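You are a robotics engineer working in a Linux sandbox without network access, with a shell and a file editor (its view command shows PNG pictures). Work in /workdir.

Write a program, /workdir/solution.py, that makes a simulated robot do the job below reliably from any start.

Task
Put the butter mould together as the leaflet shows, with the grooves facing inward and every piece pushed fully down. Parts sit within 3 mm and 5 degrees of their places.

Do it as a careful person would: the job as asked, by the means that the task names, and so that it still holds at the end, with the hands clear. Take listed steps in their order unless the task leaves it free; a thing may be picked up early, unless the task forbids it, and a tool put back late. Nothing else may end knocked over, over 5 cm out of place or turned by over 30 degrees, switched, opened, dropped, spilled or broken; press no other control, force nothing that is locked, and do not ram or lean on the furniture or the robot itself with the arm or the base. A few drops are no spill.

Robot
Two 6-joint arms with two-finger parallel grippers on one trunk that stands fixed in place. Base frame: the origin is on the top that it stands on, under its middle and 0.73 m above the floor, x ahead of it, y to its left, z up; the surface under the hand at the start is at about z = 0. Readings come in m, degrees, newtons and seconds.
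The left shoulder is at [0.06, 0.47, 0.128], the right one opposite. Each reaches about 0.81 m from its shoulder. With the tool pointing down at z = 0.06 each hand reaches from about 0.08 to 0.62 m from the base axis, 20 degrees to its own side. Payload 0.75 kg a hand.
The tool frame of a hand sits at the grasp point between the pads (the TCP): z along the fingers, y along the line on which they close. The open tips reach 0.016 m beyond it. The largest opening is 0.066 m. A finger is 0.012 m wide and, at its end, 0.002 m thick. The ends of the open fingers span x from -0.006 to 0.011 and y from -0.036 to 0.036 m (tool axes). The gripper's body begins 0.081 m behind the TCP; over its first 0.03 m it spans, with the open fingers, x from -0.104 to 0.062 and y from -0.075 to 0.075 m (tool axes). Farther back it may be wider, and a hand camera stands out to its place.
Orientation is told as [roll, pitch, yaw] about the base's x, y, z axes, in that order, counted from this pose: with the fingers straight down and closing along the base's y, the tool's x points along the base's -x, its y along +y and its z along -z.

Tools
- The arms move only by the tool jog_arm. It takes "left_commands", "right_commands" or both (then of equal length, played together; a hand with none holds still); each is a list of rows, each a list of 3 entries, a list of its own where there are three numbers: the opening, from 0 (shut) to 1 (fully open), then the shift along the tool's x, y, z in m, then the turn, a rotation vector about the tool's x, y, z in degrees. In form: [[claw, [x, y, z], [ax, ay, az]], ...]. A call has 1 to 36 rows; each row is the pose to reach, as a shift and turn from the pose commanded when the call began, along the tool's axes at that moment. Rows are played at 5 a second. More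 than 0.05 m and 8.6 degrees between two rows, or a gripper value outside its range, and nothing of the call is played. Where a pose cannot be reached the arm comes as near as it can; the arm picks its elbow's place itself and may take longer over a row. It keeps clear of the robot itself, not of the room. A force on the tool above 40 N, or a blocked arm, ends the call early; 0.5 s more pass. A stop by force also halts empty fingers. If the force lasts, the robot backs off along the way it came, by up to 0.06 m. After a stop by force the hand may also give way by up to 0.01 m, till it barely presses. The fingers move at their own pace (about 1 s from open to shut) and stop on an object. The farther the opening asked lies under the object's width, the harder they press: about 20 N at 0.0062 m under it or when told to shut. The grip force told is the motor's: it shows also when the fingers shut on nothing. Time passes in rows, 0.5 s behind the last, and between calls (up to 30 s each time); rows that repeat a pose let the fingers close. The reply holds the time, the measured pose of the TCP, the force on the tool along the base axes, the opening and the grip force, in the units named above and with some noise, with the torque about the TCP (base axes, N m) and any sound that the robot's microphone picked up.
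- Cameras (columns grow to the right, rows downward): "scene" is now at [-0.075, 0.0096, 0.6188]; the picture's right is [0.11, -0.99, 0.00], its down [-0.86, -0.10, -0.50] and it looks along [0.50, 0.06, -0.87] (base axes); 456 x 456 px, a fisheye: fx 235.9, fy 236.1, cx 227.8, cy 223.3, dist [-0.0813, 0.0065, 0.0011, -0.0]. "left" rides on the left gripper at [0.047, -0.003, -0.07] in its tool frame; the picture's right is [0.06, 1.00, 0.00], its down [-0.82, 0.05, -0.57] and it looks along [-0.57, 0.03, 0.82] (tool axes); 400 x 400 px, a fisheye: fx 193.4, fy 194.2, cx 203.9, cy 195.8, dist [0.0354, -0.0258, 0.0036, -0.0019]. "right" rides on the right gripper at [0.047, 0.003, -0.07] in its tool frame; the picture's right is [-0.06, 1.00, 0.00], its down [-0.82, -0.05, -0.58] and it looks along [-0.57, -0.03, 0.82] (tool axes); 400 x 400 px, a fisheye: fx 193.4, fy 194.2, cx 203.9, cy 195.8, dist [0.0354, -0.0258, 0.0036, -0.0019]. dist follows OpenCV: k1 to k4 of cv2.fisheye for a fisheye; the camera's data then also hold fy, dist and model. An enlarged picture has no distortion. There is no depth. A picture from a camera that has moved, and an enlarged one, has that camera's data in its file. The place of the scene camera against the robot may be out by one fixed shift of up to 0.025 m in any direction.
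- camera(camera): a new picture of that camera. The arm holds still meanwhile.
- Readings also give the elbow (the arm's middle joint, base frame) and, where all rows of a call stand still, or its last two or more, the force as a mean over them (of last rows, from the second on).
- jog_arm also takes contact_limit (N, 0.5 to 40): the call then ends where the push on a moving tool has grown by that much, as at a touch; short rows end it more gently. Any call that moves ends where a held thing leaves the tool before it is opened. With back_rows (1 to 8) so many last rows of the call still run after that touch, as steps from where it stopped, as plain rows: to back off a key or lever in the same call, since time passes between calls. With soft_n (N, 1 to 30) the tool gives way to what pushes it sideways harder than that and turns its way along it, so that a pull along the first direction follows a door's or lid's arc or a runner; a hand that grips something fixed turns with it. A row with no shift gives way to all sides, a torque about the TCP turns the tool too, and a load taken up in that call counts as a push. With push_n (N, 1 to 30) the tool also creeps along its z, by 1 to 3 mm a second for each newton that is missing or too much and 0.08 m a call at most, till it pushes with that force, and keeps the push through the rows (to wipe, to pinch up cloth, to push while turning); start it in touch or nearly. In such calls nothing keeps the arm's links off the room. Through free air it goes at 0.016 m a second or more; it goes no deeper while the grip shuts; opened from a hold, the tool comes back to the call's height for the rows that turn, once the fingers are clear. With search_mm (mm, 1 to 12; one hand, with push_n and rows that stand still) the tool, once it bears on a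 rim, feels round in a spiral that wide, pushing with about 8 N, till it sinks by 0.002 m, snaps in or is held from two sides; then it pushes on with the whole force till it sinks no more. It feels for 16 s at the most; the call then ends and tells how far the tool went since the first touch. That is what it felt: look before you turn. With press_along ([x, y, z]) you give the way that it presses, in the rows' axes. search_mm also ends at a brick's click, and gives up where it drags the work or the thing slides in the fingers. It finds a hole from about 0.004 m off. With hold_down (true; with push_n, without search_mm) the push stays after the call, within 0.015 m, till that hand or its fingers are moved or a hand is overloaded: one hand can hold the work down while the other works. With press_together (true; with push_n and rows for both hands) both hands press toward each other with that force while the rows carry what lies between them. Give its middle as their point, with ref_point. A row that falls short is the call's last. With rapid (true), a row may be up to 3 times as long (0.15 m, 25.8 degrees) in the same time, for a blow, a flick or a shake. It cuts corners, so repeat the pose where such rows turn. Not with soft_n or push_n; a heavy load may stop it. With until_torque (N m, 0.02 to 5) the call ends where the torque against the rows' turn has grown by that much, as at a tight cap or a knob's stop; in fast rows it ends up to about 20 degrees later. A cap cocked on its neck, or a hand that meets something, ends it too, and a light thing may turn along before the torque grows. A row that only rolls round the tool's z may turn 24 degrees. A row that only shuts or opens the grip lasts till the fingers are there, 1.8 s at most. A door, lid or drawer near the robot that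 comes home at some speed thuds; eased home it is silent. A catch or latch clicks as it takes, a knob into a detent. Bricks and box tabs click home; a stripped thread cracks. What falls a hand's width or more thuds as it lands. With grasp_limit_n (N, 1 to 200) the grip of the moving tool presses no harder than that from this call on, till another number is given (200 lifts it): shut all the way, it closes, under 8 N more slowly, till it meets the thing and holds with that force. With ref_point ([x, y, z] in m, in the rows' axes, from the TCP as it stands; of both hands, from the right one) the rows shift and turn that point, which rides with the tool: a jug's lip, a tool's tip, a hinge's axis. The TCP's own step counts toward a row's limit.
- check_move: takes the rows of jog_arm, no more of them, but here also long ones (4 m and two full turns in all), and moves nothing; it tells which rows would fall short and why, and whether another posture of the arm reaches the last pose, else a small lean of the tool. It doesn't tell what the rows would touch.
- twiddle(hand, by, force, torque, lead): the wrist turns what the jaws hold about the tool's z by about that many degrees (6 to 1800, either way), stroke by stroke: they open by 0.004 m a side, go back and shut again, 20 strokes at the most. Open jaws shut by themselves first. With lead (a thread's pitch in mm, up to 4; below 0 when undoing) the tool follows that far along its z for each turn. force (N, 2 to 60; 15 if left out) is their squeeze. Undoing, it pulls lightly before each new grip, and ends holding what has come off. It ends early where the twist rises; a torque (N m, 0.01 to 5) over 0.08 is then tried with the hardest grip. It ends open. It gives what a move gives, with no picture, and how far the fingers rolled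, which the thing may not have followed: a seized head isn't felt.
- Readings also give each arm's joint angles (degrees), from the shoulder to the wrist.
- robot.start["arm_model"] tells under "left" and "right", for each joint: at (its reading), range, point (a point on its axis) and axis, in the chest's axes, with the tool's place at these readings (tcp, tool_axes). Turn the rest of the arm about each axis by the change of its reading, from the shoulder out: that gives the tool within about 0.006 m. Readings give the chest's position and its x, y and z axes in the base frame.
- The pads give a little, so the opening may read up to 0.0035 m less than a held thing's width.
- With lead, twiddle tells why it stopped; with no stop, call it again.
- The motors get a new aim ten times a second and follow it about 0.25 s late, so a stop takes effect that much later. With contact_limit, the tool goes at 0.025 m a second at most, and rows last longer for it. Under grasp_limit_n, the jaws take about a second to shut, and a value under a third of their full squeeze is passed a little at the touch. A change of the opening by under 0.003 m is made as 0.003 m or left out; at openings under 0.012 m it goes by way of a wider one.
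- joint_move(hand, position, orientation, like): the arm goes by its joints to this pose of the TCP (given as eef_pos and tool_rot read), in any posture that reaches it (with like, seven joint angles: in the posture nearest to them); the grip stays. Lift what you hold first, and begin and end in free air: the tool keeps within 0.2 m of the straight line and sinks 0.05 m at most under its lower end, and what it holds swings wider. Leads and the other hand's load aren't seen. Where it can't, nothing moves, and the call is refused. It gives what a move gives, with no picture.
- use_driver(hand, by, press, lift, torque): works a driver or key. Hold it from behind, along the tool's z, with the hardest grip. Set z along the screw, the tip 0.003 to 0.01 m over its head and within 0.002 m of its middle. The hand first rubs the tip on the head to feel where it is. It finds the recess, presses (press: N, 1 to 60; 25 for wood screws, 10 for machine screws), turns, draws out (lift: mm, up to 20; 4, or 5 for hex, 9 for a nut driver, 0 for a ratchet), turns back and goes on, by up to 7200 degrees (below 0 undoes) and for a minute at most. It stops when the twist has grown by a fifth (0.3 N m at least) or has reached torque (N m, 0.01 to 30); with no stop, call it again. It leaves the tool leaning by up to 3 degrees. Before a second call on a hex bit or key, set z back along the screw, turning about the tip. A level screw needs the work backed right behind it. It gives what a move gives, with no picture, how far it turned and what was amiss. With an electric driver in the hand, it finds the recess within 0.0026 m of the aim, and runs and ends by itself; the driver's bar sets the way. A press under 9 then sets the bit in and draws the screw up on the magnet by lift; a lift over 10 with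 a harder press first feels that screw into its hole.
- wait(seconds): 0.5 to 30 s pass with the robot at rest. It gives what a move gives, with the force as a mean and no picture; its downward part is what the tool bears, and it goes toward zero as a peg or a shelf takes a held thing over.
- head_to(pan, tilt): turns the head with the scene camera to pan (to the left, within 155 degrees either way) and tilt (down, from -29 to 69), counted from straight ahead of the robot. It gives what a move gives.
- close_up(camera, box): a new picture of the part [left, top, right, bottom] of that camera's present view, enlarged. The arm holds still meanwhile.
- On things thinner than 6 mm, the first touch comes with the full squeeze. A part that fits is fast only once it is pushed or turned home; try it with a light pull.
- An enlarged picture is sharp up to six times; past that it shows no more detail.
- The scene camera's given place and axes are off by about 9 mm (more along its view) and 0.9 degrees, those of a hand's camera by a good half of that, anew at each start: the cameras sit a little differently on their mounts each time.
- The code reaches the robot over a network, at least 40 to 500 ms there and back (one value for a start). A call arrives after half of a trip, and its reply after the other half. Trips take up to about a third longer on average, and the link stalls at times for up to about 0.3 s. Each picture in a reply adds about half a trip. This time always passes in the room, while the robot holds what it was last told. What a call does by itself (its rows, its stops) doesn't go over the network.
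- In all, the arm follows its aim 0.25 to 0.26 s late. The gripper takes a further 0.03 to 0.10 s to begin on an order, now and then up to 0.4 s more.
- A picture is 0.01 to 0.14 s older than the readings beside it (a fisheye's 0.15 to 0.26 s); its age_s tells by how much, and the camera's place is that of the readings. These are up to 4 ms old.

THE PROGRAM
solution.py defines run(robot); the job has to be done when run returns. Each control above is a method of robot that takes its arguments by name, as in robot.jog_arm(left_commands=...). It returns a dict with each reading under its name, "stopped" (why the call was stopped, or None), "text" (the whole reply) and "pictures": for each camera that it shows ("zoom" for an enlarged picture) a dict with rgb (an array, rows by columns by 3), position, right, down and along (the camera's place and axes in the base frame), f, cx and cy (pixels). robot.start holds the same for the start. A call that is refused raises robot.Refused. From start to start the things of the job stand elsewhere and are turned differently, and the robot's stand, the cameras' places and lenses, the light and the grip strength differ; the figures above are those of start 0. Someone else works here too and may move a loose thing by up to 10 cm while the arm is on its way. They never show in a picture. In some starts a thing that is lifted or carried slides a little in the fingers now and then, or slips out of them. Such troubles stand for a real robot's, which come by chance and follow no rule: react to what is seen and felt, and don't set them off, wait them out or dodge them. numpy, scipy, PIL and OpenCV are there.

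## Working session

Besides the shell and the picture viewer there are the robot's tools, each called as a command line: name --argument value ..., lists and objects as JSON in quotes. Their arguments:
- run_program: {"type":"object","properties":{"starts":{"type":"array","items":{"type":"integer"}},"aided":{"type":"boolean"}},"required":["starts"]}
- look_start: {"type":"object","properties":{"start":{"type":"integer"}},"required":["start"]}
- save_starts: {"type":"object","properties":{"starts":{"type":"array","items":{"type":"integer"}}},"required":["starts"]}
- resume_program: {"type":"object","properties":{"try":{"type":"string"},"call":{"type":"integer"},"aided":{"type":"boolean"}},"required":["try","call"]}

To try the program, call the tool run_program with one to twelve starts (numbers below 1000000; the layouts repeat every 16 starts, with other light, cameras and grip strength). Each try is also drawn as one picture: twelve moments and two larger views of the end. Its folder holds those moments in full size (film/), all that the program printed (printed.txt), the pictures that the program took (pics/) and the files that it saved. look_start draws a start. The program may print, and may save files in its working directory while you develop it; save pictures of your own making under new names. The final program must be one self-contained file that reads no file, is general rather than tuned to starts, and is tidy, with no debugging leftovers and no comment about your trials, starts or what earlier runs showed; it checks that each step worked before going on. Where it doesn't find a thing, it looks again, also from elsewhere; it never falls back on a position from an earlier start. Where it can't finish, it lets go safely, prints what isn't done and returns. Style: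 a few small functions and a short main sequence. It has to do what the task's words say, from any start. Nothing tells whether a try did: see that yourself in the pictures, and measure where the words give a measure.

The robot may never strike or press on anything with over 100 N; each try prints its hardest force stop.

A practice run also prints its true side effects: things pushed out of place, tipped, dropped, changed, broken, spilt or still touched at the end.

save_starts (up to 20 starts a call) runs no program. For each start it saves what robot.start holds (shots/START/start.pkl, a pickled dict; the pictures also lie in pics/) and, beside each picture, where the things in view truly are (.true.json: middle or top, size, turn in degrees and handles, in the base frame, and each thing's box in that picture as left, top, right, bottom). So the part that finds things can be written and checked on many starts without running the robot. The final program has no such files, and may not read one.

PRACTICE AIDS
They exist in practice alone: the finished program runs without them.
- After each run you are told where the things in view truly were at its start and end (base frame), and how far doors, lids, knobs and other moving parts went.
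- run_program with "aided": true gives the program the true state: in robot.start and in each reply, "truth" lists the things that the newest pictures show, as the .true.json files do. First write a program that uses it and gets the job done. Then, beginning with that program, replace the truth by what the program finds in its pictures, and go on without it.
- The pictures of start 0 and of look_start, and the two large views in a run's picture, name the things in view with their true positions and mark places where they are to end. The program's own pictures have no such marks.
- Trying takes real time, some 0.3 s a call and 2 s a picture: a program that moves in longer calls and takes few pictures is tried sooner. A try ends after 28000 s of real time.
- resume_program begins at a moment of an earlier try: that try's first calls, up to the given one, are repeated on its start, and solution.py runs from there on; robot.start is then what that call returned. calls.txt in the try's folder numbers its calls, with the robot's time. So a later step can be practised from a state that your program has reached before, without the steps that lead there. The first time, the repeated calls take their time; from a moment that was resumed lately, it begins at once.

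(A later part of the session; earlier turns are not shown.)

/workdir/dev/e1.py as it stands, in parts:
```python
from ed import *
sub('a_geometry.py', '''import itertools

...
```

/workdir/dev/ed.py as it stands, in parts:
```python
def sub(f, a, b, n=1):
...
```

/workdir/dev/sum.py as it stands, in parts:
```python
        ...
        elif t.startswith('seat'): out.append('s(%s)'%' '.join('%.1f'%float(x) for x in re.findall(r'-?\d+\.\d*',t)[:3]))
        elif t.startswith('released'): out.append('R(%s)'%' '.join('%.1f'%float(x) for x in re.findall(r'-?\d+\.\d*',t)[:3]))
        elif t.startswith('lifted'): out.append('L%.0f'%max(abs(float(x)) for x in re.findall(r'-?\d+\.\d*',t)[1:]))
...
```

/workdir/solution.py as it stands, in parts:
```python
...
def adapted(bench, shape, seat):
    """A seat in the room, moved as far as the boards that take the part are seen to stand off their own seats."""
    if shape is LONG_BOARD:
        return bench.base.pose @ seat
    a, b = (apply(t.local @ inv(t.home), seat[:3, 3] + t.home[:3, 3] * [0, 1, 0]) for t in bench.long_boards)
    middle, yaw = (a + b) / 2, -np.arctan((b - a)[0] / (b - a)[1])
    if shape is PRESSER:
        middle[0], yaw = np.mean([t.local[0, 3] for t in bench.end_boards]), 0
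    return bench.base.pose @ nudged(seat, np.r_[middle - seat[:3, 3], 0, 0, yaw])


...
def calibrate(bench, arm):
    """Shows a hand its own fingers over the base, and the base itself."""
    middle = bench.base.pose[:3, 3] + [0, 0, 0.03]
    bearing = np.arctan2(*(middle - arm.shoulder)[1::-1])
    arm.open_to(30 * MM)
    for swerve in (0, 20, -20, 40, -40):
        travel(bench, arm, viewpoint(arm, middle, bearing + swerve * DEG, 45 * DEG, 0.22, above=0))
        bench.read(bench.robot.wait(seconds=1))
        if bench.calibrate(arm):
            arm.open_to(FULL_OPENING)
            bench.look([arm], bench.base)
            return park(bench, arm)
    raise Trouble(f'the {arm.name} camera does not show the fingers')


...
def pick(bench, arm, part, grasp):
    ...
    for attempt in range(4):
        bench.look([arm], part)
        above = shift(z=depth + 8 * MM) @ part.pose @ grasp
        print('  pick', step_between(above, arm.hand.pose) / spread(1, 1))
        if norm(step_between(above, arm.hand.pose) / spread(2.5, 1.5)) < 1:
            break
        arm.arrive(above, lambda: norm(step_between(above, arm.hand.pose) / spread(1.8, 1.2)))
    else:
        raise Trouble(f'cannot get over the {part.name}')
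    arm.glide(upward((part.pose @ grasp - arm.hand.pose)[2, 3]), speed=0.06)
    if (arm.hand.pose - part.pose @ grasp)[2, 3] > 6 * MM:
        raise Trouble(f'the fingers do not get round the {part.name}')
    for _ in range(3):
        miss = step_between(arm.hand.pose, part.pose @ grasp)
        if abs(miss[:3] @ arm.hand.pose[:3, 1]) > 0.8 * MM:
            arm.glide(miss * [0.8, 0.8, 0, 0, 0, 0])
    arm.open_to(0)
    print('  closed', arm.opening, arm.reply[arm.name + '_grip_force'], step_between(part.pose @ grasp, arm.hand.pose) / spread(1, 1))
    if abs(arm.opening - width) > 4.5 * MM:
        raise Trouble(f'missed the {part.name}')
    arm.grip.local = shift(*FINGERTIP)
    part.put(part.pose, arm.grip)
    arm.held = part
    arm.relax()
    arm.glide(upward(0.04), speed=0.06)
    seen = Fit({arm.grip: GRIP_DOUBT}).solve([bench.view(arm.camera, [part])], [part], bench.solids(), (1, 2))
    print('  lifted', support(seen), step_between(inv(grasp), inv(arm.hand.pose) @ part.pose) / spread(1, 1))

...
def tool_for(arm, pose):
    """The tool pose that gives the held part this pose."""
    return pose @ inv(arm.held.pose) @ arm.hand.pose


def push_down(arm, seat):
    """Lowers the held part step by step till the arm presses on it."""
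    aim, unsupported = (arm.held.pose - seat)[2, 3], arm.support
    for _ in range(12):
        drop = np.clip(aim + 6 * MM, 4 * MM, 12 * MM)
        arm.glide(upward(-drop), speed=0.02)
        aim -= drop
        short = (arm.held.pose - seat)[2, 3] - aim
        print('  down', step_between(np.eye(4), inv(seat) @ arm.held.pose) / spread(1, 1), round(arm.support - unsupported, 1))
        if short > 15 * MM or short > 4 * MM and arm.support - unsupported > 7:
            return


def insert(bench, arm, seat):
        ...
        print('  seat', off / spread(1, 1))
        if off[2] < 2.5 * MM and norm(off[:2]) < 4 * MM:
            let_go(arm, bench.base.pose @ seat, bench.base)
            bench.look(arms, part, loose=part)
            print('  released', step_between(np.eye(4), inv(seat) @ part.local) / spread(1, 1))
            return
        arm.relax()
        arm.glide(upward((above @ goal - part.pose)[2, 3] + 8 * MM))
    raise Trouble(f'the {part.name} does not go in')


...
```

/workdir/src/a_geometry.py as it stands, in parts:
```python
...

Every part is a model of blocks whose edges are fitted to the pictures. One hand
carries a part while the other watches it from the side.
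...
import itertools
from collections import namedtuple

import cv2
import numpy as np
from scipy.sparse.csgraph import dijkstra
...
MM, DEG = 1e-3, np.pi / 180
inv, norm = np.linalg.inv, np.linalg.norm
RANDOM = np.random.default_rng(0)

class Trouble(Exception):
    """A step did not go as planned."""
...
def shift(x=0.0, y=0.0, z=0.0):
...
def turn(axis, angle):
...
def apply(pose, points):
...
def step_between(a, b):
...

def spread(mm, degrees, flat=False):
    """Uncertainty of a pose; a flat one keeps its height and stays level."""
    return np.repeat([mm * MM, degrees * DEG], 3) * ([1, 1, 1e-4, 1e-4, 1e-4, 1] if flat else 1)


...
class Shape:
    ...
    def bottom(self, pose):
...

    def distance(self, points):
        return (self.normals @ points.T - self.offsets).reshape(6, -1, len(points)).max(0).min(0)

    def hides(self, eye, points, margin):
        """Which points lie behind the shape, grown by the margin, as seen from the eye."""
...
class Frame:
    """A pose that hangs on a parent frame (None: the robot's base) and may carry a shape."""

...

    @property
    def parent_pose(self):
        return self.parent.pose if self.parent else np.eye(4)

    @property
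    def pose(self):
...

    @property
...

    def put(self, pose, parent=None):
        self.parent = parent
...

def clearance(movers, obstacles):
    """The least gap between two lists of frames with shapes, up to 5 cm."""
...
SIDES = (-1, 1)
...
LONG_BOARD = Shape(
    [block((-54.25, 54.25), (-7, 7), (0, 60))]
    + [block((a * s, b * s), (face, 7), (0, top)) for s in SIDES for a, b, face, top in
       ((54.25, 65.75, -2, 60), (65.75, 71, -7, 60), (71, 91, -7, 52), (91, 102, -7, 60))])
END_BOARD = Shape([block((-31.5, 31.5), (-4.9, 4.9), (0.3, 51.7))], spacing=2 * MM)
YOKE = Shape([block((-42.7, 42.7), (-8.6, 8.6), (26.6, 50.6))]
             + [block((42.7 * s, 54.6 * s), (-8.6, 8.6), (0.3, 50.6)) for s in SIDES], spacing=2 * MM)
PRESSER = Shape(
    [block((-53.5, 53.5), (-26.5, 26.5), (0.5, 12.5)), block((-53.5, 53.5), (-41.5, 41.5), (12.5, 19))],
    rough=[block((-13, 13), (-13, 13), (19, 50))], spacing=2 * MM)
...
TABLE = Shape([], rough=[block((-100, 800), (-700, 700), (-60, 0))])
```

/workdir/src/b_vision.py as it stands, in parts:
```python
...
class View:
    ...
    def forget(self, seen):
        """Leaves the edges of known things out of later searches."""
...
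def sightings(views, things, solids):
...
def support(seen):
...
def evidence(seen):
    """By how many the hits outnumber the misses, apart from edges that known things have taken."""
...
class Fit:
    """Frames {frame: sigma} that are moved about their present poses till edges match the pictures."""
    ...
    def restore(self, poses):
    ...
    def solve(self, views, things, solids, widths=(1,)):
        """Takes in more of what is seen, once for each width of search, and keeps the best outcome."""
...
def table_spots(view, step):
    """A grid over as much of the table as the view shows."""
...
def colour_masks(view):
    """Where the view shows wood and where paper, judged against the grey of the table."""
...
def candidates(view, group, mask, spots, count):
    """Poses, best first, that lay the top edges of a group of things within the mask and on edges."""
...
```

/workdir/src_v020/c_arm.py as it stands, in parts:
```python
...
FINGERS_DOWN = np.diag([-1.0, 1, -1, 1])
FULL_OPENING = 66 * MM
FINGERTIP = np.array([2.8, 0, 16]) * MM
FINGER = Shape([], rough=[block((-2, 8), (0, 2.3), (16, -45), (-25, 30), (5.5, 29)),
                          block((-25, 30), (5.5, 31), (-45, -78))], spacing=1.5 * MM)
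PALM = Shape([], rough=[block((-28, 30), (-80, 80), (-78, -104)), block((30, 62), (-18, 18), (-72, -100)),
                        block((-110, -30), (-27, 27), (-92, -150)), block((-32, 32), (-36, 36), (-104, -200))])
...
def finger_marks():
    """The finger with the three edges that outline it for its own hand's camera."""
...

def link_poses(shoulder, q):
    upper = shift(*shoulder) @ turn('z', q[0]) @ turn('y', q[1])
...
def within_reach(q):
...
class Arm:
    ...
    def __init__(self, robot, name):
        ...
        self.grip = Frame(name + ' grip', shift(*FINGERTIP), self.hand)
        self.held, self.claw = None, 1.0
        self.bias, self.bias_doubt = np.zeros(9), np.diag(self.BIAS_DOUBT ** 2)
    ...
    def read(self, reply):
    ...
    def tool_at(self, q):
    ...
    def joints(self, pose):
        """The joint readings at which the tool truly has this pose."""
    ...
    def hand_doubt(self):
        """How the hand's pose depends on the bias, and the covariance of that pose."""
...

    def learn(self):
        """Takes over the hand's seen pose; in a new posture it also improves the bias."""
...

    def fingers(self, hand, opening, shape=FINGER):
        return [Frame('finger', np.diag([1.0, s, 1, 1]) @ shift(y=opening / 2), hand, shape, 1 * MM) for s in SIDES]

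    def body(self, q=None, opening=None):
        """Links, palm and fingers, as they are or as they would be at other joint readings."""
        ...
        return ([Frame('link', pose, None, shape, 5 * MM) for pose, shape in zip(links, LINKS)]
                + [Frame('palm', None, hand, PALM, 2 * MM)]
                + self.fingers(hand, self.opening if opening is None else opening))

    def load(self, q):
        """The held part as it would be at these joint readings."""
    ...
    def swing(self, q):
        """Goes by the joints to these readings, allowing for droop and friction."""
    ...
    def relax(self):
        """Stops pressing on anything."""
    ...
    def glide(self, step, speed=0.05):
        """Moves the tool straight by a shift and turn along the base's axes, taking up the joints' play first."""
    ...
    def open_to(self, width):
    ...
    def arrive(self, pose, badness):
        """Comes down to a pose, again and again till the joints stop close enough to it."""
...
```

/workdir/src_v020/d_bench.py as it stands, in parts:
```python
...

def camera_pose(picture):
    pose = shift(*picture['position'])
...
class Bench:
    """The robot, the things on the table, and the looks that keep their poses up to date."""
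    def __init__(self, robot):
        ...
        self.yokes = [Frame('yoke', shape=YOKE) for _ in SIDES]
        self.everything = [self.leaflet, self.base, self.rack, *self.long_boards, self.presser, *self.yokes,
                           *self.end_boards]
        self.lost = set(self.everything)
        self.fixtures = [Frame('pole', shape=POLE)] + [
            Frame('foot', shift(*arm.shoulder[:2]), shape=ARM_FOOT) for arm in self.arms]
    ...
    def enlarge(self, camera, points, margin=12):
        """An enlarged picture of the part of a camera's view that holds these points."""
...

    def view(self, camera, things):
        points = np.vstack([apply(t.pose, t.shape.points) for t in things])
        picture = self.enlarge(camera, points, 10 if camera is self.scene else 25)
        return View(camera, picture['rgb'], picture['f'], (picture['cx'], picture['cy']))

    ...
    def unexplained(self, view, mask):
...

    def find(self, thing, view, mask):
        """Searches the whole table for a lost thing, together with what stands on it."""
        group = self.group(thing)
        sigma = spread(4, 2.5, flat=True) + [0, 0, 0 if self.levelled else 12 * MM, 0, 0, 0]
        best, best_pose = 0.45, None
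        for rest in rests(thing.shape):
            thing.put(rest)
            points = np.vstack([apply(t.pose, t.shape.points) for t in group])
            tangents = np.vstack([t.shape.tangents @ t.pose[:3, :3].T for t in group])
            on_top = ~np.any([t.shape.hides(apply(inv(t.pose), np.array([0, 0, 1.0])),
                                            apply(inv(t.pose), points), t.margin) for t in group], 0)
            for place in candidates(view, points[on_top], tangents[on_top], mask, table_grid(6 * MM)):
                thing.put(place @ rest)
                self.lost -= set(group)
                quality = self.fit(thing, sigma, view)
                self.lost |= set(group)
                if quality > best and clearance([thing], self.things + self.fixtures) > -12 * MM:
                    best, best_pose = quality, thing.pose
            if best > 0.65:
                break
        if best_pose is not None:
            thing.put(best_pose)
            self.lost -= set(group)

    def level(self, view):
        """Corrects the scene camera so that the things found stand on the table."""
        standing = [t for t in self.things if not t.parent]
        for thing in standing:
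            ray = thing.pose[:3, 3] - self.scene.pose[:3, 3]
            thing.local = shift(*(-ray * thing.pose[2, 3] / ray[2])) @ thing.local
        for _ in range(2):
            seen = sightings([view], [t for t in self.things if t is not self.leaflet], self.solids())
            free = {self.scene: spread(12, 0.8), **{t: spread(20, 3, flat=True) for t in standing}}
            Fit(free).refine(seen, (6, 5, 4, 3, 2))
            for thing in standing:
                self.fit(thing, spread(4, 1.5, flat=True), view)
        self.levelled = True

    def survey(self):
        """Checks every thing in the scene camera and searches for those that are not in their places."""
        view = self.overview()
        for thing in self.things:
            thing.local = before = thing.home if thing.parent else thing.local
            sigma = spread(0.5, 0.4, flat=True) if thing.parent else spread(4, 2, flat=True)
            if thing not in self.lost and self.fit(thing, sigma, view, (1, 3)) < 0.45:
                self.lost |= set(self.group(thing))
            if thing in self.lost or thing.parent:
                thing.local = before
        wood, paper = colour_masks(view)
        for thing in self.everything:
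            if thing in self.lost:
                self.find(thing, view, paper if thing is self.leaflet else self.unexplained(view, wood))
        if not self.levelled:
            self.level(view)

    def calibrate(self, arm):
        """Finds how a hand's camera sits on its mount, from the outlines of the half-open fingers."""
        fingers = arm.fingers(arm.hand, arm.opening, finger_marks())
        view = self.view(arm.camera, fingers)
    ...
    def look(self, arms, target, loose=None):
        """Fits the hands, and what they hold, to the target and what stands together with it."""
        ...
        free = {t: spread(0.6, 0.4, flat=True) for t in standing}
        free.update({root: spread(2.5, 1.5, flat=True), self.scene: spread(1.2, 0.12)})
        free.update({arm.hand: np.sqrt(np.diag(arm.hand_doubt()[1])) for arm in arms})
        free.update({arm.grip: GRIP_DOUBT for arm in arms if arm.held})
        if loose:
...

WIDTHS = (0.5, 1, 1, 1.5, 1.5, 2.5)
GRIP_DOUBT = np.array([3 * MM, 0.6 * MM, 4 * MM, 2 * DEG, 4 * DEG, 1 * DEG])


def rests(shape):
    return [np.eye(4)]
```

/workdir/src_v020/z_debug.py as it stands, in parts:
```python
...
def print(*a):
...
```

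```bash
cd /workdir; cat > dev/e2.py <<'E'
from ed import *
# ---- geometry
sub('a_geometry.py', '''def spread(mm''', '''def moved_about(pose, point, step):
    """The pose turned about one of its points instead."""
    return nudged(pose @ shift(*point), step) @ shift(*-point)


def tilt_of(pose):
    """The turn that brings the pose's steepest axis upright."""
    axis = max(pose[:3, :3].T, key=lambda a: abs(a[2]))
    return np.r_[0, 0, 0, Rotation.align_vectors([[0, 0, np.sign(axis[2])]], [axis])[0].as_rotvec()]


def spread(mm''')
sub('a_geometry.py', '''    def distance(self, points):''', '''    def resting(self, attitude):
        """The shape in an attitude, over the origin and touching the table."""
        return shift(*-apply(attitude, self.points.mean(0))[:2], -self.bottom(attitude)) @ attitude

    def distance(self, points):''')
sub('a_geometry.py', '''    def put(self, pose''', '''    @property
    def lies_flat(self):
        return abs(self.pose[2, :3]).max() > 1 - 1e-5 and abs(self.shape.bottom(self.pose)) < 1 * MM

    def put(self, pose''')
# ---- arm
sub('c_arm.py', '''def link_poses(''', '''def gripper(hand, opening, finger=FINGER):
    return [Frame('palm', None, hand, PALM, 2 * MM)] + [
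        Frame('finger', np.diag([1.0, s, 1, 1]) @ shift(y=opening / 2), hand, finger, 1 * MM) for s in SIDES]


def link_poses(''')
between('c_arm.py', '    def fingers(self', '    def body(', '')
sub('c_arm.py', '''                + [Frame('palm', None, hand, PALM, 2 * MM)]
                + self.fingers(hand, self.opening if opening is None else opening))''', '''                + gripper(hand, self.opening if opening is None else opening))''')
sub('c_arm.py', "self.held, self.claw = None, 1.0", "self.held, self.grasp, self.claw = None, None, 1.0")
sub('c_arm.py', '''    def learn(self):''', '''    def doubt(self):
        return np.sqrt(np.diag(self.hand_doubt()[1]))

    def learn(self):''')
# ---- bench
sub('d_bench.py', '''        self.everything = [self.leaflet, self.base, self.rack, *self.long_boards, self.presser, *self.yokes,
                           *self.end_boards]
        self.lost = set(self.everything)
''', '''        self.parts = self.long_boards + self.end_boards + self.yokes + [self.presser]
        self.everything = [self.leaflet, self.base, self.rack, *self.parts[::-1]]
        self.lost, self.setbacks = set(self.everything), 0
''')
sub('d_bench.py', '''    def view(self, camera, things):
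        points = np.vstack([apply(t.pose, t.shape.points) for t in things])
        picture = self.enlarge(camera, points, 10 if camera is self.scene else 25)
''', '''    def view(self, camera, things, margin=25):
        points = np.vstack([apply(t.pose, t.shape.points) for t in things])
        picture = self.enlarge(camera, points, 10 if camera is self.scene else margin)
''')
between('d_bench.py', '    def find(self', '    def level(', '''    def find(self, thing, view, mask):
        """Searches the whole table for a lost thing that stands upright, together with what stands on it."""
        group, found = self.group(thing), [(0.45, thing.pose)]
        sigma = spread(4, 2.5, flat=True) + [0, 0, 0 if self.levelled else 12 * MM, 0, 0, 0]
        thing.put(np.eye(4))
        for pose in candidates(view, group, mask, table_spots(view, 6 * MM), 6):
            thing.put(pose)
            quality = support(Fit({thing: sigma}).solve([view], group, self.solids() + group))
            if quality > 0.45 and clearance([thing], self.things + self.fixtures) > -12 * MM:
                found.append((quality, thing.pose))
        thing.put(max(found, key=first)[1])
        if len(found) > 1:
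            self.lost -= set(group)

    def settle(self, thing, eye):
        """Slides a thing along a line of sight to the lowest place where it is not inside another."""
        pose, shape = thing.pose, thing.shape
        level = moved_about(pose, shape.middle, tilt_of(pose))
        if abs(apply(level, shape.corners) - apply(pose, shape.corners)).max() < 2.5 * MM:
            pose = level
        ray = eye - apply(pose, shape.middle)
        for height in np.arange(0, 0.12, 2 * MM) - shape.bottom(pose):
            thing.put(shift(*ray * height / ray[2]) @ pose)
            if clearance([thing], self.things) > -2.5 * MM:
                return

    def weigh(self, thing, pose, views, hands):
        """Fits a lost thing from a guess and lets it settle. Gives (evidence, pose, sightings)."""
        group = self.group(thing)
        solids = self.solids() + group
        thing.put(pose)
        rough = Fit({thing: spread(6, 6), **hands})
        rough.solve(views, group, solids)
        self.settle(thing, views[0].camera.pose[:3, 3])
        seen = Fit({thing: spread(1.5, 1.5, thing.lies_flat), **hands}).solve(views, group, solids)
        outcome = evidence(seen), thing.pose, support([s for s in seen if s.view is views[-1]])
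        rough.restore(rough.expected)
        return outcome

    def guesses(self, thing, view):
        """The likeliest poses of a lost thing in one view; a part may lie in any attitude."""
        wood, spots, poses = colour_masks(view)[0], table_spots(view, 8 * MM), []
        for attitude in attitudes(thing.shape) if thing in self.parts else [np.eye(4)]:
            thing.put(thing.shape.resting(attitude))
            poses += candidates(view, self.group(thing), wood, spots, 2)
        weighed = sorted((self.weigh(thing, pose, [view], {}) for pose in poses), key=first, reverse=True)
        return [pose for _, pose, _ in weighed[:4]]

    def identify(self, thing, guesses, overview, arm, view):
        """Takes a lost thing as found if a hand's view bears out one of the guesses, or one turned over."""
        middle = thing.shape.middle
        flips = [np.eye(4)] + [shift(*middle) @ turn(axis, np.pi) @ shift(*-middle) for axis in 'xyz']
        weighed = [self.weigh(thing, pose @ flip, [overview, view], {arm.hand: arm.doubt() / 2})
                   for pose in guesses for flip in flips]
        merit, pose, shown = max(weighed, key=first, default=(0, thing.pose, 0))
        thing.put(pose @ flips[1] if thing.shape is END_BOARD and pose[2, 2] < 0 else pose)
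        if shown > 0.65 and merit > 0.25 * len(thing.shape.points):
            self.lost -= set(self.group(thing))
        return thing not in self.lost

    def register(self, arm, view):
        """Fits a hand to the known things in its view, and sets their edges aside."""
        free = {t: spread(1.5, 0.7, flat=True) for t in self.things if not t.parent}
        view.forget(Fit({arm.hand: arm.doubt(), **free}).solve([view], self.things, self.solids(), (0.5, 1, 1)))

''')
between('d_bench.py', '    def survey(self', '    def calibrate(', '''    def survey(self):
        """Checks every thing in the scene camera, and finds anew those that were moved across the table."""
        view = self.overview()
        for thing in self.things:
            thing.local = before = thing.home if thing.parent else thing.local
            sigma = spread(0.5, 0.4, flat=True) if thing.parent else spread(4, 2, flat=True)
            if thing not in self.lost and self.fit(thing, sigma, view, (1, 3)) < 0.45:
                self.lost |= set(self.group(thing))
            if thing in self.lost or thing.parent:
                thing.local = before
        wood, paper = colour_masks(view)
        for thing in self.everything:
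            if thing in self.lost and not thing.parent and not (self.levelled and thing in self.parts):
                self.find(thing, view, paper if thing is self.leaflet else self.unexplained(view, wood))
        if not self.levelled:
            self.level(view)
        return view

''')
sub('d_bench.py', "arm.fingers(arm.hand, arm.opening, finger_marks())", "gripper(arm.hand, arm.opening, finger_marks())[1:]")
sub('d_bench.py', '''        free.update({root: spread(2.5, 1.5, flat=True), self.scene: spread(1.2, 0.12)})
        free.update({arm.hand: np.sqrt(np.diag(arm.hand_doubt()[1])) for arm in arms})
''', '''        free.update({root: spread(2.5, 1.5, standing[0].lies_flat), self.scene: spread(1.2, 0.12)})
        free.update({arm.hand: arm.doubt() for arm in arms})
''')
between('d_bench.py', '''

WIDTHS = ''', None, '''
''')
sub('d_bench.py', '''def camera_pose(picture):''', '''WIDTHS = (0.5, 1, 1, 1.5, 1.5, 2.5)
GRIP_DOUBT = np.array([3 * MM, 0.6 * MM, 4 * MM, 2 * DEG, 4 * DEG, 1 * DEG])


def attitudes(shape):
    pitches = (0, 12, 24) if shape is LONG_BOARD else (0, 20, 45, 70, 90)
    return [turn('y', pitch * DEG) @ turn('x', roll * DEG)
            for pitch in pitches for roll in np.arange(0, 360 if pitch < 90 else 1, 22.5)]


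def camera_pose(picture):''')
sub('a_geometry.py', '''inv, norm = np.linalg.inv, np.linalg.norm
''', '''inv, norm, first = np.linalg.inv, np.linalg.norm, itemgetter(0)
''')
sub('a_geometry.py', '''from collections import namedtuple
''', '''from collections import namedtuple
from functools import lru_cache
from operator import itemgetter
''')
E
cd dev && python e2.py; python -c "import scipy; print(scipy.__version__)"
cat > /workdir/src/e_plan.py <<'E'


# ---------------------------------------------------------------- planning grasps and carries

Grasp = namedtuple('Grasp', 'tool width depth cost')
Way = namedtuple('Way', 'cost arm grasp pose')
# For a pinch from the top, from the bottom and from a face: height of the fingertips and width there, in mm.
PINCHES = {LONG_BOARD: ((34, 14), (26, 14), (30, 60)), END_BOARD: ((32, 10), (20, 10), (26, 52)),
           YOKE: ((37.6, 18), (42, 18), (38.6, 24)), PRESSER: ((37, 26), (10, 53))}
OFF_CENTRE = {LONG_BOARD: 36 * MM, END_BOARD: 20 * MM, YOKE: 28 * MM}
LIFT = 40 * MM
TABLE_TOP = Frame('table', shape=TABLE)


@lru_cache(None)
def grasps(shape, roll=0):
    """Ways to pinch a part, in its own frame, from the side that lies this roll away from its top."""
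    height, width = MM * np.array(PINCHES[shape][{0: 0, 180: 1}.get(roll, -1)])
    side = turn('x', roll * DEG)
    tip = np.array([0, -side[1, 2] * (shape.high[1] - 3 * MM), height])
    depth = ((shape.corners - tip) @ side[:3, 2]).max()
    shifts = (0, -OFF_CENTRE[shape], OFF_CENTRE[shape]) if shape in OFF_CENTRE else (0,)
    spins = range(0, 360, 30 if shape is PRESSER and not roll else 180)
    found = []
    for along, spin, tilt in itertools.product(shifts, spins, DEG * np.arange(-60, 61, 10)):
        tool = (shift(along) @ shift(*tip) @ side @ turn('z', spin * DEG) @ turn('y', tilt)
                @ FINGERS_DOWN @ shift(*-FINGERTIP))
        if clearance([Frame('palm', tool, shape=PALM)], [Frame('part', shape=shape)]) > 8 * MM:
            found.append(Grasp(tool, width, depth / np.cos(tilt) + 5 * MM * abs(np.tan(tilt)), 2.0 * bool(along)))
    return found


def opened(grasp):
    return min(grasp.width + 18 * MM, FULL_OPENING)


def drawn_back(tool, grasp, gap):
    return tool @ shift(z=-grasp.depth - gap)


def stations(arm, pose, grasp, rise):
    """Joint readings for holding a part at a pose, for holding it above, and for coming off it."""
    tool = pose @ grasp.tool
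    return np.array([arm.joints(p) for p in (tool, shift(z=rise) @ tool, drawn_back(tool, grasp, 30 * MM))])


def reach_cost(arm, pose, grasp, rise):
    """How awkward it is for an arm to take or leave a part at a pose."""
    lean = np.arccos(np.clip(-(pose @ grasp.tool)[2, 2], -1, 1))
    if lean > 65 * DEG:
        return np.inf
    q = stations(arm, pose, grasp, rise)
    if not within_reach(q) or q[:, 2].min() < 18 * DEG or abs(q - q[0]).max() > 50 * DEG:
        return np.inf
    return ((lean / (30 * DEG)) ** 2 + (25 * DEG / q[:, 2].min()) ** 2
            + max(0, abs(q[0, 5]) / DEG - 155) / 5 + max(0, 25 - abs(q[0, 4]) / DEG) / 5)


def fits(bench, arm, part, pose, grasp, rise):
    """Whether the arm can take or leave a part at a pose without touching anything else."""
    others = [t for t in bench.things if t is not part] + bench.fixtures + [TABLE_TOP]
    bodies = (arm.body(q, opened(grasp) - 4 * MM) for q in stations(arm, pose, grasp, rise))
    return all(clearance(body[:3], others) > 10 * MM and clearance(body[3:], others) > 0.5 * MM for body in bodies)


def holds_at(bench, pose, choice):
    """(cost, arm, grasp) for each grasp that an arm reaches; after setbacks the costs vary, to try others."""
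    rated = [(reach_cost(arm, pose, grasp, LIFT) / 2 + grasp.cost + RANDOM.uniform(0, 0.3 * bench.setbacks), arm, grasp)
             for arm in bench.arms for grasp in choice]
    return sorted((hold for hold in rated if hold[0] < np.inf), key=first)


def free_holds(bench, part, rolls):
    choice = [grasp for roll in rolls for grasp in grasps(part.shape, roll)]
    return [(cost, arm, grasp) for cost, arm, grasp in holds_at(bench, part.pose, choice)
            if fits(bench, arm, part, part.pose, grasp, LIFT)]


def present_hold(arm):
    return 0, arm, arm.grasp._replace(tool=inv(arm.held.pose) @ arm.hand.pose)


def best_carry(bench, part, holds, targets, rise):
    ways = [Way(cost + reach_cost(arm, pose, grasp, rise), arm, grasp, pose)
            for cost, arm, grasp in holds for pose in targets]
    return next((way for way in sorted(ways, key=first)[:20]
                 if way.cost < np.inf and fits(bench, way.arm, part, way.pose, way.grasp, rise)), None)


def relays(bench, part, holds, attitude):
    """Ways to set a part down on free spots of the table."""
    others = [t for t in bench.things if t is not part] + bench.fixtures
    for x, y, yaw in RANDOM.uniform([0.1, -0.36, -np.pi], [0.5, 0.36, np.pi], (1000 if holds else 0, 3)):
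        spot = shift(x, y) @ turn('z', yaw) @ part.shape.resting(attitude)
        way = clearance([Frame('spot', spot, shape=part.shape)], others) > 20 * MM and best_carry(
            bench, part, holds, [spot], LIFT)
        if way:
            yield way


def plan(bench, part, holds, seats, rise):
    """The next carry for a part: to one of its seats, or to a spot from where a seat is in easier reach."""
    direct = best_carry(bench, part, holds, seats, rise)
    if direct and direct.cost < 4:
        return direct
    options = [(direct.cost - 2, direct)] if direct else []
    central = [grasp for grasp in grasps(part.shape) if not grasp.cost]
    for way in itertools.islice(relays(bench, part, holds[:12], np.eye(4)), 25):
        onward = best_carry(bench, part, holds_at(bench, way.pose, central), seats, rise)
        if onward and fits(bench, onward.arm, part, way.pose, onward.grasp, LIFT):
            options.append((way.cost + onward.cost, way))
    return min(options, key=first, default=(0, None))[1]


def meeting(bench, part, giver, hold):
    """The way for the other hand to take a part by its top, somewhere in the air, from the hand that holds it."""
    taker, side, ways = bench.other(giver), np.sign(giver.shoulder[1]), []
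    for grasp in grasps(part.shape):
        hands = gripper(Frame('giver', hold.tool), opened(hold)), gripper(Frame('taker', grasp.tool), opened(grasp))
        if clearance(*hands) > 6 * MM:
            between = shift(0.3, 0, 0.24)
            between[:3, :3] = Rotation.align_vectors([(0, -side, -1), (0, side, -1)],
                                                     [hold.tool[:3, 2], grasp.tool[:3, 2]])[0].as_matrix()
            for pose in (nudged(between, step) for step in RANDOM.normal(size=(10, 6)) * spread(40, 15)):
                cost = reach_cost(giver, pose, hold, 0) + reach_cost(taker, pose, grasp, 0)
                ways.append(Way(cost + 2 * grasp.cost + (np.arccos(-grasp.tool[2, 2]) / (20 * DEG)) ** 2,
                                taker, grasp, pose))
    obstacles = [t for t in bench.things if t is not part] + bench.fixtures + [TABLE_TOP]
    for way in sorted((way for way in ways if way.cost < np.inf), key=first)[:30]:
        giving, taking = (arm.body(arm.joints(way.pose @ g.tool)) for arm, g in ((giver, hold), (taker, way.grasp)))
        if (clearance(giving + taking + [Frame('load', way.pose, shape=part.shape)], obstacles) > 30 * MM
                and min(clearance(giving[:2], taking), clearance(giving, taking[:2])) > 30 * MM):
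            return way
    return None


# ---------------------------------------------------------------- moving about

LEVERS = np.array([5, 5, 3, 2, 2.5, 1.2])


def waypoints(arm, goal):
    """Joint readings above both ends of a move, and some at random in between."""
    ends, lift = (arm.q, goal), np.array([0, -1, 0, 0, 1, 0]) * DEG
    stops = [arm.joints(shift(z=z) @ arm.tool_at(q)) for q in ends for z in (0.03, 0.07, 0.12, 0.18)]
    stops += [q + k * lift for q in ends for k in (6, 14, 22)]
    for _ in range(50):
        detour = RANDOM.uniform([-25, -40, -25, 0, 0, -50], [25, 0, 35, 0, 0, 50]) * DEG
        detour[4] = -detour[1] - detour[2]
        stops.append(arm.q + RANDOM.uniform(-0.2, 1.2, 6).clip(0, 1) * (goal - arm.q) + detour)
    return [q for q in stops if within_reach(q)]


def route(bench, arm, goal):
    """The shortest chain of waypoints to a goal that keeps clear of everything."""
    other = bench.other(arm)
    obstacles = bench.things + bench.fixtures + [TABLE_TOP] + other.body() + other.load(other.q)

    def room(q):
        return clearance(arm.body(q)[1:] + arm.load(q), obstacles)
    stops = np.array([arm.q, goal] + [q for q in waypoints(arm, goal) if room(q) > 24 * MM])
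    ends = np.r_[room(arm.q), room(goal), np.ones(len(stops) - 2)]
    needed = np.minimum(np.minimum.outer(ends, ends) - 2 * MM, 22 * MM)
    lengths = norm((stops[:, None] - stops) * LEVERS, axis=2)
    costs = 0.3 + lengths * (1 + (22 * MM - needed) / (10 * MM))

    @lru_cache(None)
    def blocked(a, b):
        along = RANDOM.permutation(np.linspace(stops[a], stops[b], 3 + int(lengths[a, b] / 0.15)))
        return any(room(q) < needed[a, b] for q in along)
    while (onward := dijkstra(costs, indices=1, return_predecessors=True)[1])[0] > 0:
        path = [0]
        while path[-1] != 1:
            path.append(onward[path[-1]])
        leg = next((leg for leg in zip(path, path[1:]) if blocked(*leg)), None)
        if not leg:
            return stops[path[1:]]
        costs[leg] = costs[leg[::-1]] = np.inf
    raise Trouble(f'no free way for the {arm.name} arm')


def travel(bench, arm, goal):
    for stop in route(bench, arm, goal):
        for q in np.linspace(arm.q, stop, 2 + int(abs(stop - arm.q).max() / (140 * DEG)))[1:]:
            arm.swing(q)


def park(bench, arm):
    aside = arm.joints(shift(0.3, np.sign(arm.shoulder[1]) * 0.5, 0.24) @ FINGERS_DOWN)
    if abs(arm.q - aside).max() > 6 * DEG:
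        travel(bench, arm, aside)


def viewpoint(arm, point, bearing, elevation, distance, above=20 * DEG):
    """Joint readings that put a point in the hand's picture, by an angle beyond its fingertips."""
    tool = turn('z', bearing) @ turn('y', elevation - 55 * DEG - above) @ FINGERS_DOWN
    ray = np.array([np.cos(bearing) * np.cos(elevation), np.sin(bearing) * np.cos(elevation), -np.sin(elevation)])
    tool[:3, 3] = point - distance * ray - apply(tool, arm.camera.local[:3, 3])
    return arm.joints(tool)


def watch(bench, arm, sight, busy, elevations, variety):
    """Brings an arm to where it sees a thing best, past the pieces of the busy arm. Tells whether it could."""
    middle, points = (apply(sight.pose, a) for a in (sight.shape.middle, sight.shape.outline))
    screens = [(t.shape, inv(t.pose)) for t in bench.things + bench.fixtures[:1] + busy]
    options = []
    for bearing, elevation, distance in itertools.product(range(0, 360, 15), elevations, (0.23, 0.3, 0.38)):
        q = viewpoint(arm, middle, bearing * DEG, elevation * DEG, distance)
        if within_reach(q) and q[2] > 20 * DEG and abs(q[4]) > 12 * DEG and abs(q[3]) < 80 * DEG:
            eye = (arm.tool_at(q) @ arm.camera.local)[:3, 3]
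            slant = abs(np.sin(bearing * DEG - np.arctan2(sight.pose[1, 0], sight.pose[0, 0])))
            hidden = np.any([shape.hides(apply(back, eye), apply(back, points), 0) for shape, back in screens], 0)
            merit = (0.5 + min(slant, 0.8)) * np.cos(elevation * DEG) / distance ** 0.7 * (1 - hidden.mean()) ** 2
            options.append((merit * RANDOM.uniform(1, 1 + variety), q))
    obstacles = bench.things + bench.fixtures + [TABLE_TOP, sight] + busy
    free = (q for _, q in sorted(options, key=first, reverse=True) if clearance(arm.body(q), obstacles) > 28 * MM)
    for q in itertools.islice(free, 3):
        try:
            travel(bench, arm, q)
            return True
        except Trouble as trouble:
            print('Trying another viewpoint:', trouble)
    return False
E
cat > /workdir/src/f_task.py <<'E'


# ---------------------------------------------------------------- handling the parts

SEAT = {LONG_BOARD: (0, 34.5, 20), END_BOARD: (60, 0, 28), YOKE: (81, 0, 46), PRESSER: (0, 0, 68)}
INSERTION = {LONG_BOARD: 14 * MM, END_BOARD: 52 * MM, YOKE: 34 * MM, PRESSER: 12 * MM}


def free_seats(bench, shape):
    """Poses in the base's frame where a part of this shape belongs and none sits yet."""
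    taken = [t.local for t in bench.things if t.parent is bench.base and t.shape is shape]
    seats = [turn('z', side) @ shift(*MM * np.array(SEAT[shape])) @ turn('z', flip)
             for side in (0, np.pi) for flip in ((-np.pi / 2, np.pi / 2) if shape in (END_BOARD, YOKE) else (0,))]
    return [seat for seat in seats if all(norm((seat - other)[:2, 3]) > 20 * MM for other in taken)]


def adapted(bench, shape, seat):
    """A seat in the room, moved as far as the boards that take the part are seen to stand off their own seats."""
    if shape is LONG_BOARD:
        return bench.base.pose @ seat
    a, b = (apply(t.local @ inv(t.home), seat[:3, 3] + t.home[:3, 3] * [0, 1, 0]) for t in bench.long_boards)
    middle, yaw = (a + b) / 2, -np.arctan((b - a)[0] / (b - a)[1])
    if shape is PRESSER:
        middle[0], yaw = np.mean([t.local[0, 3] for t in bench.end_boards]), 0
    return bench.base.pose @ nudged(seat, np.r_[middle - seat[:3, 3], 0, 0, yaw])


def offset(pose, reference):
    """The shift and turn of a pose from another, along that one's axes."""
    return step_between(np.eye(4), inv(reference) @ pose)


def misfit(part, pose):
    """How far the part's lower corners are from where this pose has them, along the base's vertical and across."""
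    corners = apply(pose, part.shape.corners.reshape(-1, 3))
    corners = corners[corners[:, 2] < corners[:, 2].min() + 2 * MM]
    return abs((apply(part.pose @ inv(pose), corners) - corners) @ pose[:3, :3]).max(0)


def upward(height):
    return np.array([0, 0, height, 0, 0, 0])


def forward(arm, distance):
    return np.r_[distance * arm.hand.pose[:3, 2], 0, 0, 0]


def tool_for(arm, pose):
    """The tool pose that gives the held part this pose."""
    return pose @ inv(arm.held.pose) @ arm.hand.pose


def close_in(bench, arm, part, grasp):
    """Brings the open fingers to just before a part, by sight."""
    arms = [a for a in bench.arms if a is arm or a.held is part]
    sideways = min(2 * MM, (opened(grasp) - grasp.width) / 5)
    tolerance = np.array([4 * MM, sideways, 4 * MM, 2 * DEG, 3 * DEG, 2 * DEG])
    arm.open_to(opened(grasp))
    travel(bench, arm, arm.joints(drawn_back(part.pose @ grasp.tool, grasp, 40 * MM)))
    for attempt in range(5):
        try:
            bench.look(arms, part)
        except Trouble:
            if not part.parent:
                bench.lost.add(part)
            raise
        ready = drawn_back(part.pose @ grasp.tool, grasp, 8 * MM)
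        print('  pick', offset(arm.hand.pose, ready) / spread(1, 1))
        if (abs(offset(arm.hand.pose, ready)) < tolerance * (1 + 0.2 * attempt)).all():
            return
        arm.arrive(ready, lambda: 1.4 * abs(offset(arm.hand.pose, ready) / tolerance).max())
    raise Trouble(f'cannot get over the {part.name}')


def take(bench, arm, part, grasp):
    """Pinches a part, whether it lies somewhere or the other hand holds it."""
    close_in(bench, arm, part, grasp)
    tool = part.pose @ grasp.tool
    arm.glide(forward(arm, -offset(arm.hand.pose, tool)[2]), speed=0.05)
    for _ in range(3):
        miss = offset(arm.hand.pose, tool)[:3]
        if miss[2] < -min(8 * MM, 0.6 * grasp.depth):
            raise Trouble(f'the fingers do not get round the {part.name}')
        if abs(miss[1]) > 0.8 * MM or abs(miss[2]) > 0.2 * grasp.depth:
            arm.glide(np.r_[tool[:3, :3] @ miss * -0.8, 0, 0, 0])
    arm.open_to(0)
    miss = offset(arm.hand.pose, tool)
    print('  closed', arm.opening, arm.reply[arm.name + '_grip_force'], miss / spread(1, 1))
    if abs(arm.opening - grasp.width) > 4.5 * MM:
        raise Trouble(f'missed the {part.name}')
    arm.grip.local = shift(*FINGERTIP)
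    part.put(arm.hand.pose @ inv(grasp.tool @ nudged(np.eye(4), miss * [1, 0, 1, 0, 1, 0])), arm.grip)
    arm.held, arm.grasp = part, grasp


def lift(bench, arm):
    """Raises a part that was just taken clear of its surroundings, and sees how it sits in the fingers."""
    arm.relax()
    for _ in range(3):
        arm.glide(upward(LIFT), speed=0.06)
        if clearance([arm.held], bench.things) > 8 * MM:
            break
    check_grip(bench, arm)


def check_grip(bench, arm):
    part, fit = arm.held, Fit({arm.grip: GRIP_DOUBT})
    seen = fit.solve([bench.view(arm.camera, [part])], [part], bench.solids(), (1, 2, 2, 3, 4))
    print('  lifted', support(seen), step_between(inv(arm.grasp.tool), inv(arm.hand.pose) @ part.pose) / spread(1, 1))
    if support(seen) < 0.45:
        fit.restore(fit.expected)
    return support(seen) >= 0.45


def let_go(arm):
    """Opens the fingers and draws them back off what they held."""
    arm.held = None
    arm.relax()
    arm.open_to(arm.opening + 14 * MM)
    arm.glide(forward(arm, -arm.grasp.depth - 20 * MM), speed=0.08)


def push_down(arm, pose):
    """Lowers the held part step by step till the arm presses on it."""
    aim, unsupported = (arm.held.pose - pose)[2, 3], arm.support
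    for _ in range(12):
        drop = np.clip(aim + 6 * MM, 4 * MM, 12 * MM)
        arm.glide(upward(-drop), speed=0.02)
        aim -= drop
        short = (arm.held.pose - pose)[2, 3] - aim
        print('  down', offset(arm.held.pose, pose) / spread(1, 1), round(arm.support - unsupported, 1))
        if short > 15 * MM or short > 4 * MM and arm.support - unsupported > 7:
            return


def insert(bench, arm, seat):
    """Lines the held part up over its seat, pushes it down, and lets go once it is seen to be in."""
    part, above, aside = arm.held, shift(z=INSERTION[arm.held.shape] + 4 * MM), np.zeros(2)
    hover = Frame('load', above @ bench.base.pose @ seat, shape=part.shape)
    travel(bench, arm, arm.joints(tool_for(arm, shift(z=18 * MM) @ hover.pose)))
    busy = arm.body(arm.joints(tool_for(arm, hover.pose)))
    arms = bench.arms if watch(bench, bench.other(arm), hover, busy, (22, 32, 42), 0.2 * bench.setbacks) else [arm]
    arms = sorted(arms, key=lambda a: a is not arm)
    for _ in range(10):
        bench.look(arms, bench.base)
        goal = adapted(bench, part.shape, seat) @ shift(*aside)
        print('  hover', offset(part.pose, above @ goal) / spread(1, 1), 'goal', offset(goal, bench.base.pose @ seat) / spread(1, 1))

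        def badness():
            return (misfit(part, above @ goal) / [0.55 * MM, 0.55 * MM, 2.5 * MM]).max()
        far = badness() > 6
        if badness() > 1.2:
            arm.arrive(tool_for(arm, above @ goal), badness)
        if far:
            continue
        push_down(arm, goal)
        bench.look(arms, bench.base)
        off = offset(part.pose, bench.base.pose @ seat)
        print('  seat', off / spread(1, 1))
        if off[2] < 2.5 * MM and norm(off[:2]) < 4 * MM:
            return release(bench, arms, seat)
        aside = np.clip(aside - np.clip(0.25 * off[:2], -0.5 * MM, 0.5 * MM), -1 * MM, 1 * MM)
        arm.relax()
        arm.glide(upward((above @ goal - part.pose)[2, 3] + 8 * MM))
    raise Trouble(f'the {part.name} does not go in')


def release(bench, arms, seat):
    part = arms[0].held
    part.put(bench.base.pose @ seat, bench.base)
    let_go(arms[0])
    bench.look(arms, part, loose=part)
    off = offset(part.local, seat)
    print('  released', off / spread(1, 1))
    if off[2] > 3 * MM or norm(off[:2]) > 5 * MM:
        part.put(part.pose)
        raise Trouble(f'the {part.name} did not stay down')


def set_down(bench, arm, spot):
    part, hover = arm.held, shift(z=10 * MM) @ spot
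    travel(bench, arm, arm.joints(tool_for(arm, shift(z=30 * MM) @ spot)))
    check_grip(bench, arm)
    arm.arrive(tool_for(arm, hover), lambda: misfit(part, hover).max() / (3.5 * MM))
    push_down(arm, spot)
    level = nudged(part.pose, tilt_of(part.pose))
    part.put(shift(z=-part.shape.bottom(level)) @ level)
    let_go(arm)


def put_away(bench, arm):
    """Lays the held part on the table with the side up by which it is held."""
    part, hold = arm.held, present_hold(arm)
    attitude = FINGERS_DOWN @ inv(hold[2].tool)
    ways = itertools.islice(relays(bench, part, [hold], nudged(attitude, tilt_of(attitude))), 10)
    way = min(ways, key=first, default=None)
    if not way:
        raise Trouble(f'no room to put the {part.name} down')
    set_down(bench, arm, way.pose)


def hand_over(bench, giver):
    """Has the other hand take the held part by its top."""
    part, hold = giver.held, present_hold(giver)[2]
    way = meeting(bench, part, giver, hold)
    if not way:
        return put_away(bench, giver)
    print('MEET', way.cost, way.grasp.tool[:3, 3], np.arccos(-way.grasp.tool[2, 2]) / DEG, way.pose[:3, 3])
    travel(bench, giver, giver.joints(way.pose @ hold.tool))
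    take(bench, way.arm, part, way.grasp)
    let_go(giver)


def pick_up_fallen(bench, part):
    """Picks a part up by whichever side can be had, such that the other hand can take it by its top."""
    for _, arm, grasp in free_holds(bench, part, (0, 180) if part.shape is PRESSER else (0, 180, 90, -90))[:24]:
        if meeting(bench, part, arm, grasp):
            print('PLAN', part.name, arm.name, 'fallen tilt', round(np.arccos(-(part.pose @ grasp.tool)[2, 2]) / DEG), grasp.width, grasp.tool[:3, 3])
            take(bench, arm, part, grasp)
            lift(bench, arm)
            return arm
    raise Trouble(f'no way to get hold of the {part.name}')


# ---------------------------------------------------------------- the job

def hunt(bench, thing, overview):
    """Searches for a lost thing with the scene camera, and then with the hands' cameras from several sides."""
    last, parent, home = thing.pose, thing.parent, thing.home
    overview.forget(sightings([overview], bench.things, bench.solids()))
    guesses = bench.guesses(thing, overview)
    for attempt in range(4):
        sight = Frame('sight', guesses[0] if guesses and attempt < 2 else last, shape=thing.shape)
        arms = sorted((a for a in bench.arms if not a.held), key=lambda a: norm(a.shoulder - sight.pose[:3, 3]))
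        arm = arms[attempt % len(arms)]
        if watch(bench, arm, sight, bench.other(arm).body(), (45, 58), 0.3 * (attempt + bench.setbacks)):
            bench.read(bench.robot.wait(seconds=1))
            view = bench.view(arm.camera, [sight], 50 if attempt < 2 else 200)
            bench.register(arm, view)
            if not bench.identify(thing, guesses, overview, arm, view):
                bench.identify(thing, bench.guesses(thing, view), overview, arm, view)
            park(bench, arm)
        if thing not in bench.lost:
            for seat in free_seats(bench, thing.shape) if thing in bench.parts else []:
                if misfit(thing, bench.base.pose @ seat).max() < 3.5 * MM:
                    thing.put(bench.base.pose @ seat, bench.base)
            return
    thing.put(last, parent)


def back_off(bench, arm):
    """Notes a part that has left the fingers, and draws a hand away from whatever it is close to."""
    part = arm.held
    if part and arm.opening < arm.grasp.width - 4.5 * MM:
        part.put(shift(z=-part.shape.bottom(part.pose)) @ part.pose)
        bench.lost.add(part)
        arm.held = None
    other = bench.other(arm)
    if clearance(arm.body() + arm.load(arm.q), bench.things + [TABLE_TOP] + other.load(other.q)) < 15 * MM:
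        arm.relax()
        if not arm.held and arm.claw == 0:
            arm.open_to(arm.opening + 14 * MM)
        arm.glide(upward(0.05) if arm.held else forward(arm, -0.05))


def take_stock(bench):
    """Gets the hands out of the way and brings up to date where everything is."""
    bench.read(bench.robot.wait(seconds=1))
    for step in (back_off, park):
        for arm in sorted(bench.arms, key=lambda a: a.held is not None):
            step(bench, arm)
    overview = bench.survey()
    for thing in bench.everything[1:]:
        if thing in bench.lost:
            hunt(bench, thing, overview)
    if bench.base in bench.lost:
        raise Trouble('cannot find the base')


def calibrate_hand(bench, arm):
    """Shows a hand its own fingers over the base, and the base itself."""
    middle = bench.base.pose[:3, 3] + [0, 0, 0.03]
    bearing = np.arctan2(*(middle - arm.shoulder)[1::-1])
    arm.open_to(30 * MM)
    for swerve in (0, 20, -20, 40, -40):
        travel(bench, arm, viewpoint(arm, middle, bearing + swerve * DEG, 45 * DEG, 0.22, above=0))
        bench.read(bench.robot.wait(seconds=1))
        if bench.calibrate(arm):
            arm.open_to(FULL_OPENING)
            bench.look([arm], bench.base)
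            return park(bench, arm)
    raise Trouble(f'the {arm.name} camera does not show the fingers')


def calibrate(bench):
    """Calibrates both hands, and takes the error that they share out of the scene camera's place."""
    for arm in bench.arms:
        calibrate_hand(bench, arm)
    shared = -np.mean([arm.bias[6:] for arm in bench.arms], 0) * [1, 1, 0]
    for frame in [bench.scene] + [t for t in bench.everything if not t.parent]:
        frame.local = shift(*shared) @ frame.local
    for arm in bench.arms:
        arm.bias[6:] += shared


def undone(bench):
    return [part for part in bench.parts if part.parent is not bench.base or part in bench.lost]


def advance(bench):
    """Takes the next part one carry nearer to its seat. Tells whether there was anything left to do."""
    if not undone(bench):
        return False
    holder = next((arm for arm in bench.arms if arm.held), None)
    part = holder.held if holder else undone(bench)[0]
    if part in bench.lost:
        raise Trouble(f'cannot find the {part.name}')
    if holder and not check_grip(bench, holder):
        put_away(bench, holder)
        bench.lost.add(part)
        return True
    base = bench.base.pose
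    holds = [present_hold(holder)] if holder else free_holds(bench, part, [0])
    way = plan(bench, part, holds, [base @ seat for seat in free_seats(bench, part.shape)],
               INSERTION[part.shape] + 22 * MM)
    if not way:
        hand_over(bench, holder or pick_up_fallen(bench, part))
        return True
    print('PLAN', part.name, way.arm.name, round(way.cost, 2), 'tilt', round(np.arccos(-way.grasp.tool[2, 2]) / DEG), way.pose[:3, 3])
    if not holder:
        take(bench, way.arm, part, way.grasp)
        lift(bench, way.arm)
    if part.shape.bottom(way.pose) > 10 * MM:
        insert(bench, way.arm, inv(base) @ way.pose)
    else:
        set_down(bench, way.arm, way.pose)
    return True


def persist(bench, step):
    """Takes stock and does a step, and does both again as long as there is hope."""
    for bench.setbacks in range(8):
        try:
            take_stock(bench)
            return step(bench)
        except Trouble as trouble:
            print('TROUBLE', trouble)
    raise Trouble('too many setbacks')


def give_up(bench):
    """Lays down whatever is held and moves the hands clear, as far as that goes."""
    for step in (back_off, put_away, park):
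        for arm in bench.arms:
            try:
                if arm.held or step is not put_away:
                    step(bench, arm)
            except Trouble as trouble:
                print('While giving up:', trouble)


def run(robot):
    bench = Bench(robot)
    robot.head_to(pan=0, tilt=60)
    robot.wait(seconds=0.5)
    bench.scene.local = camera_pose(robot.camera(camera='scene')['pictures']['scene'])
    try:
        persist(bench, calibrate)
        if all(persist(bench, advance) for _ in range(50)):
            raise Trouble('no end to the carrying')
    except Trouble as trouble:
        print('Giving up:', trouble)
        give_up(bench)
    print('UNDONE', [part.name for part in undone(bench)])
E
```

```text
1.16.1
```

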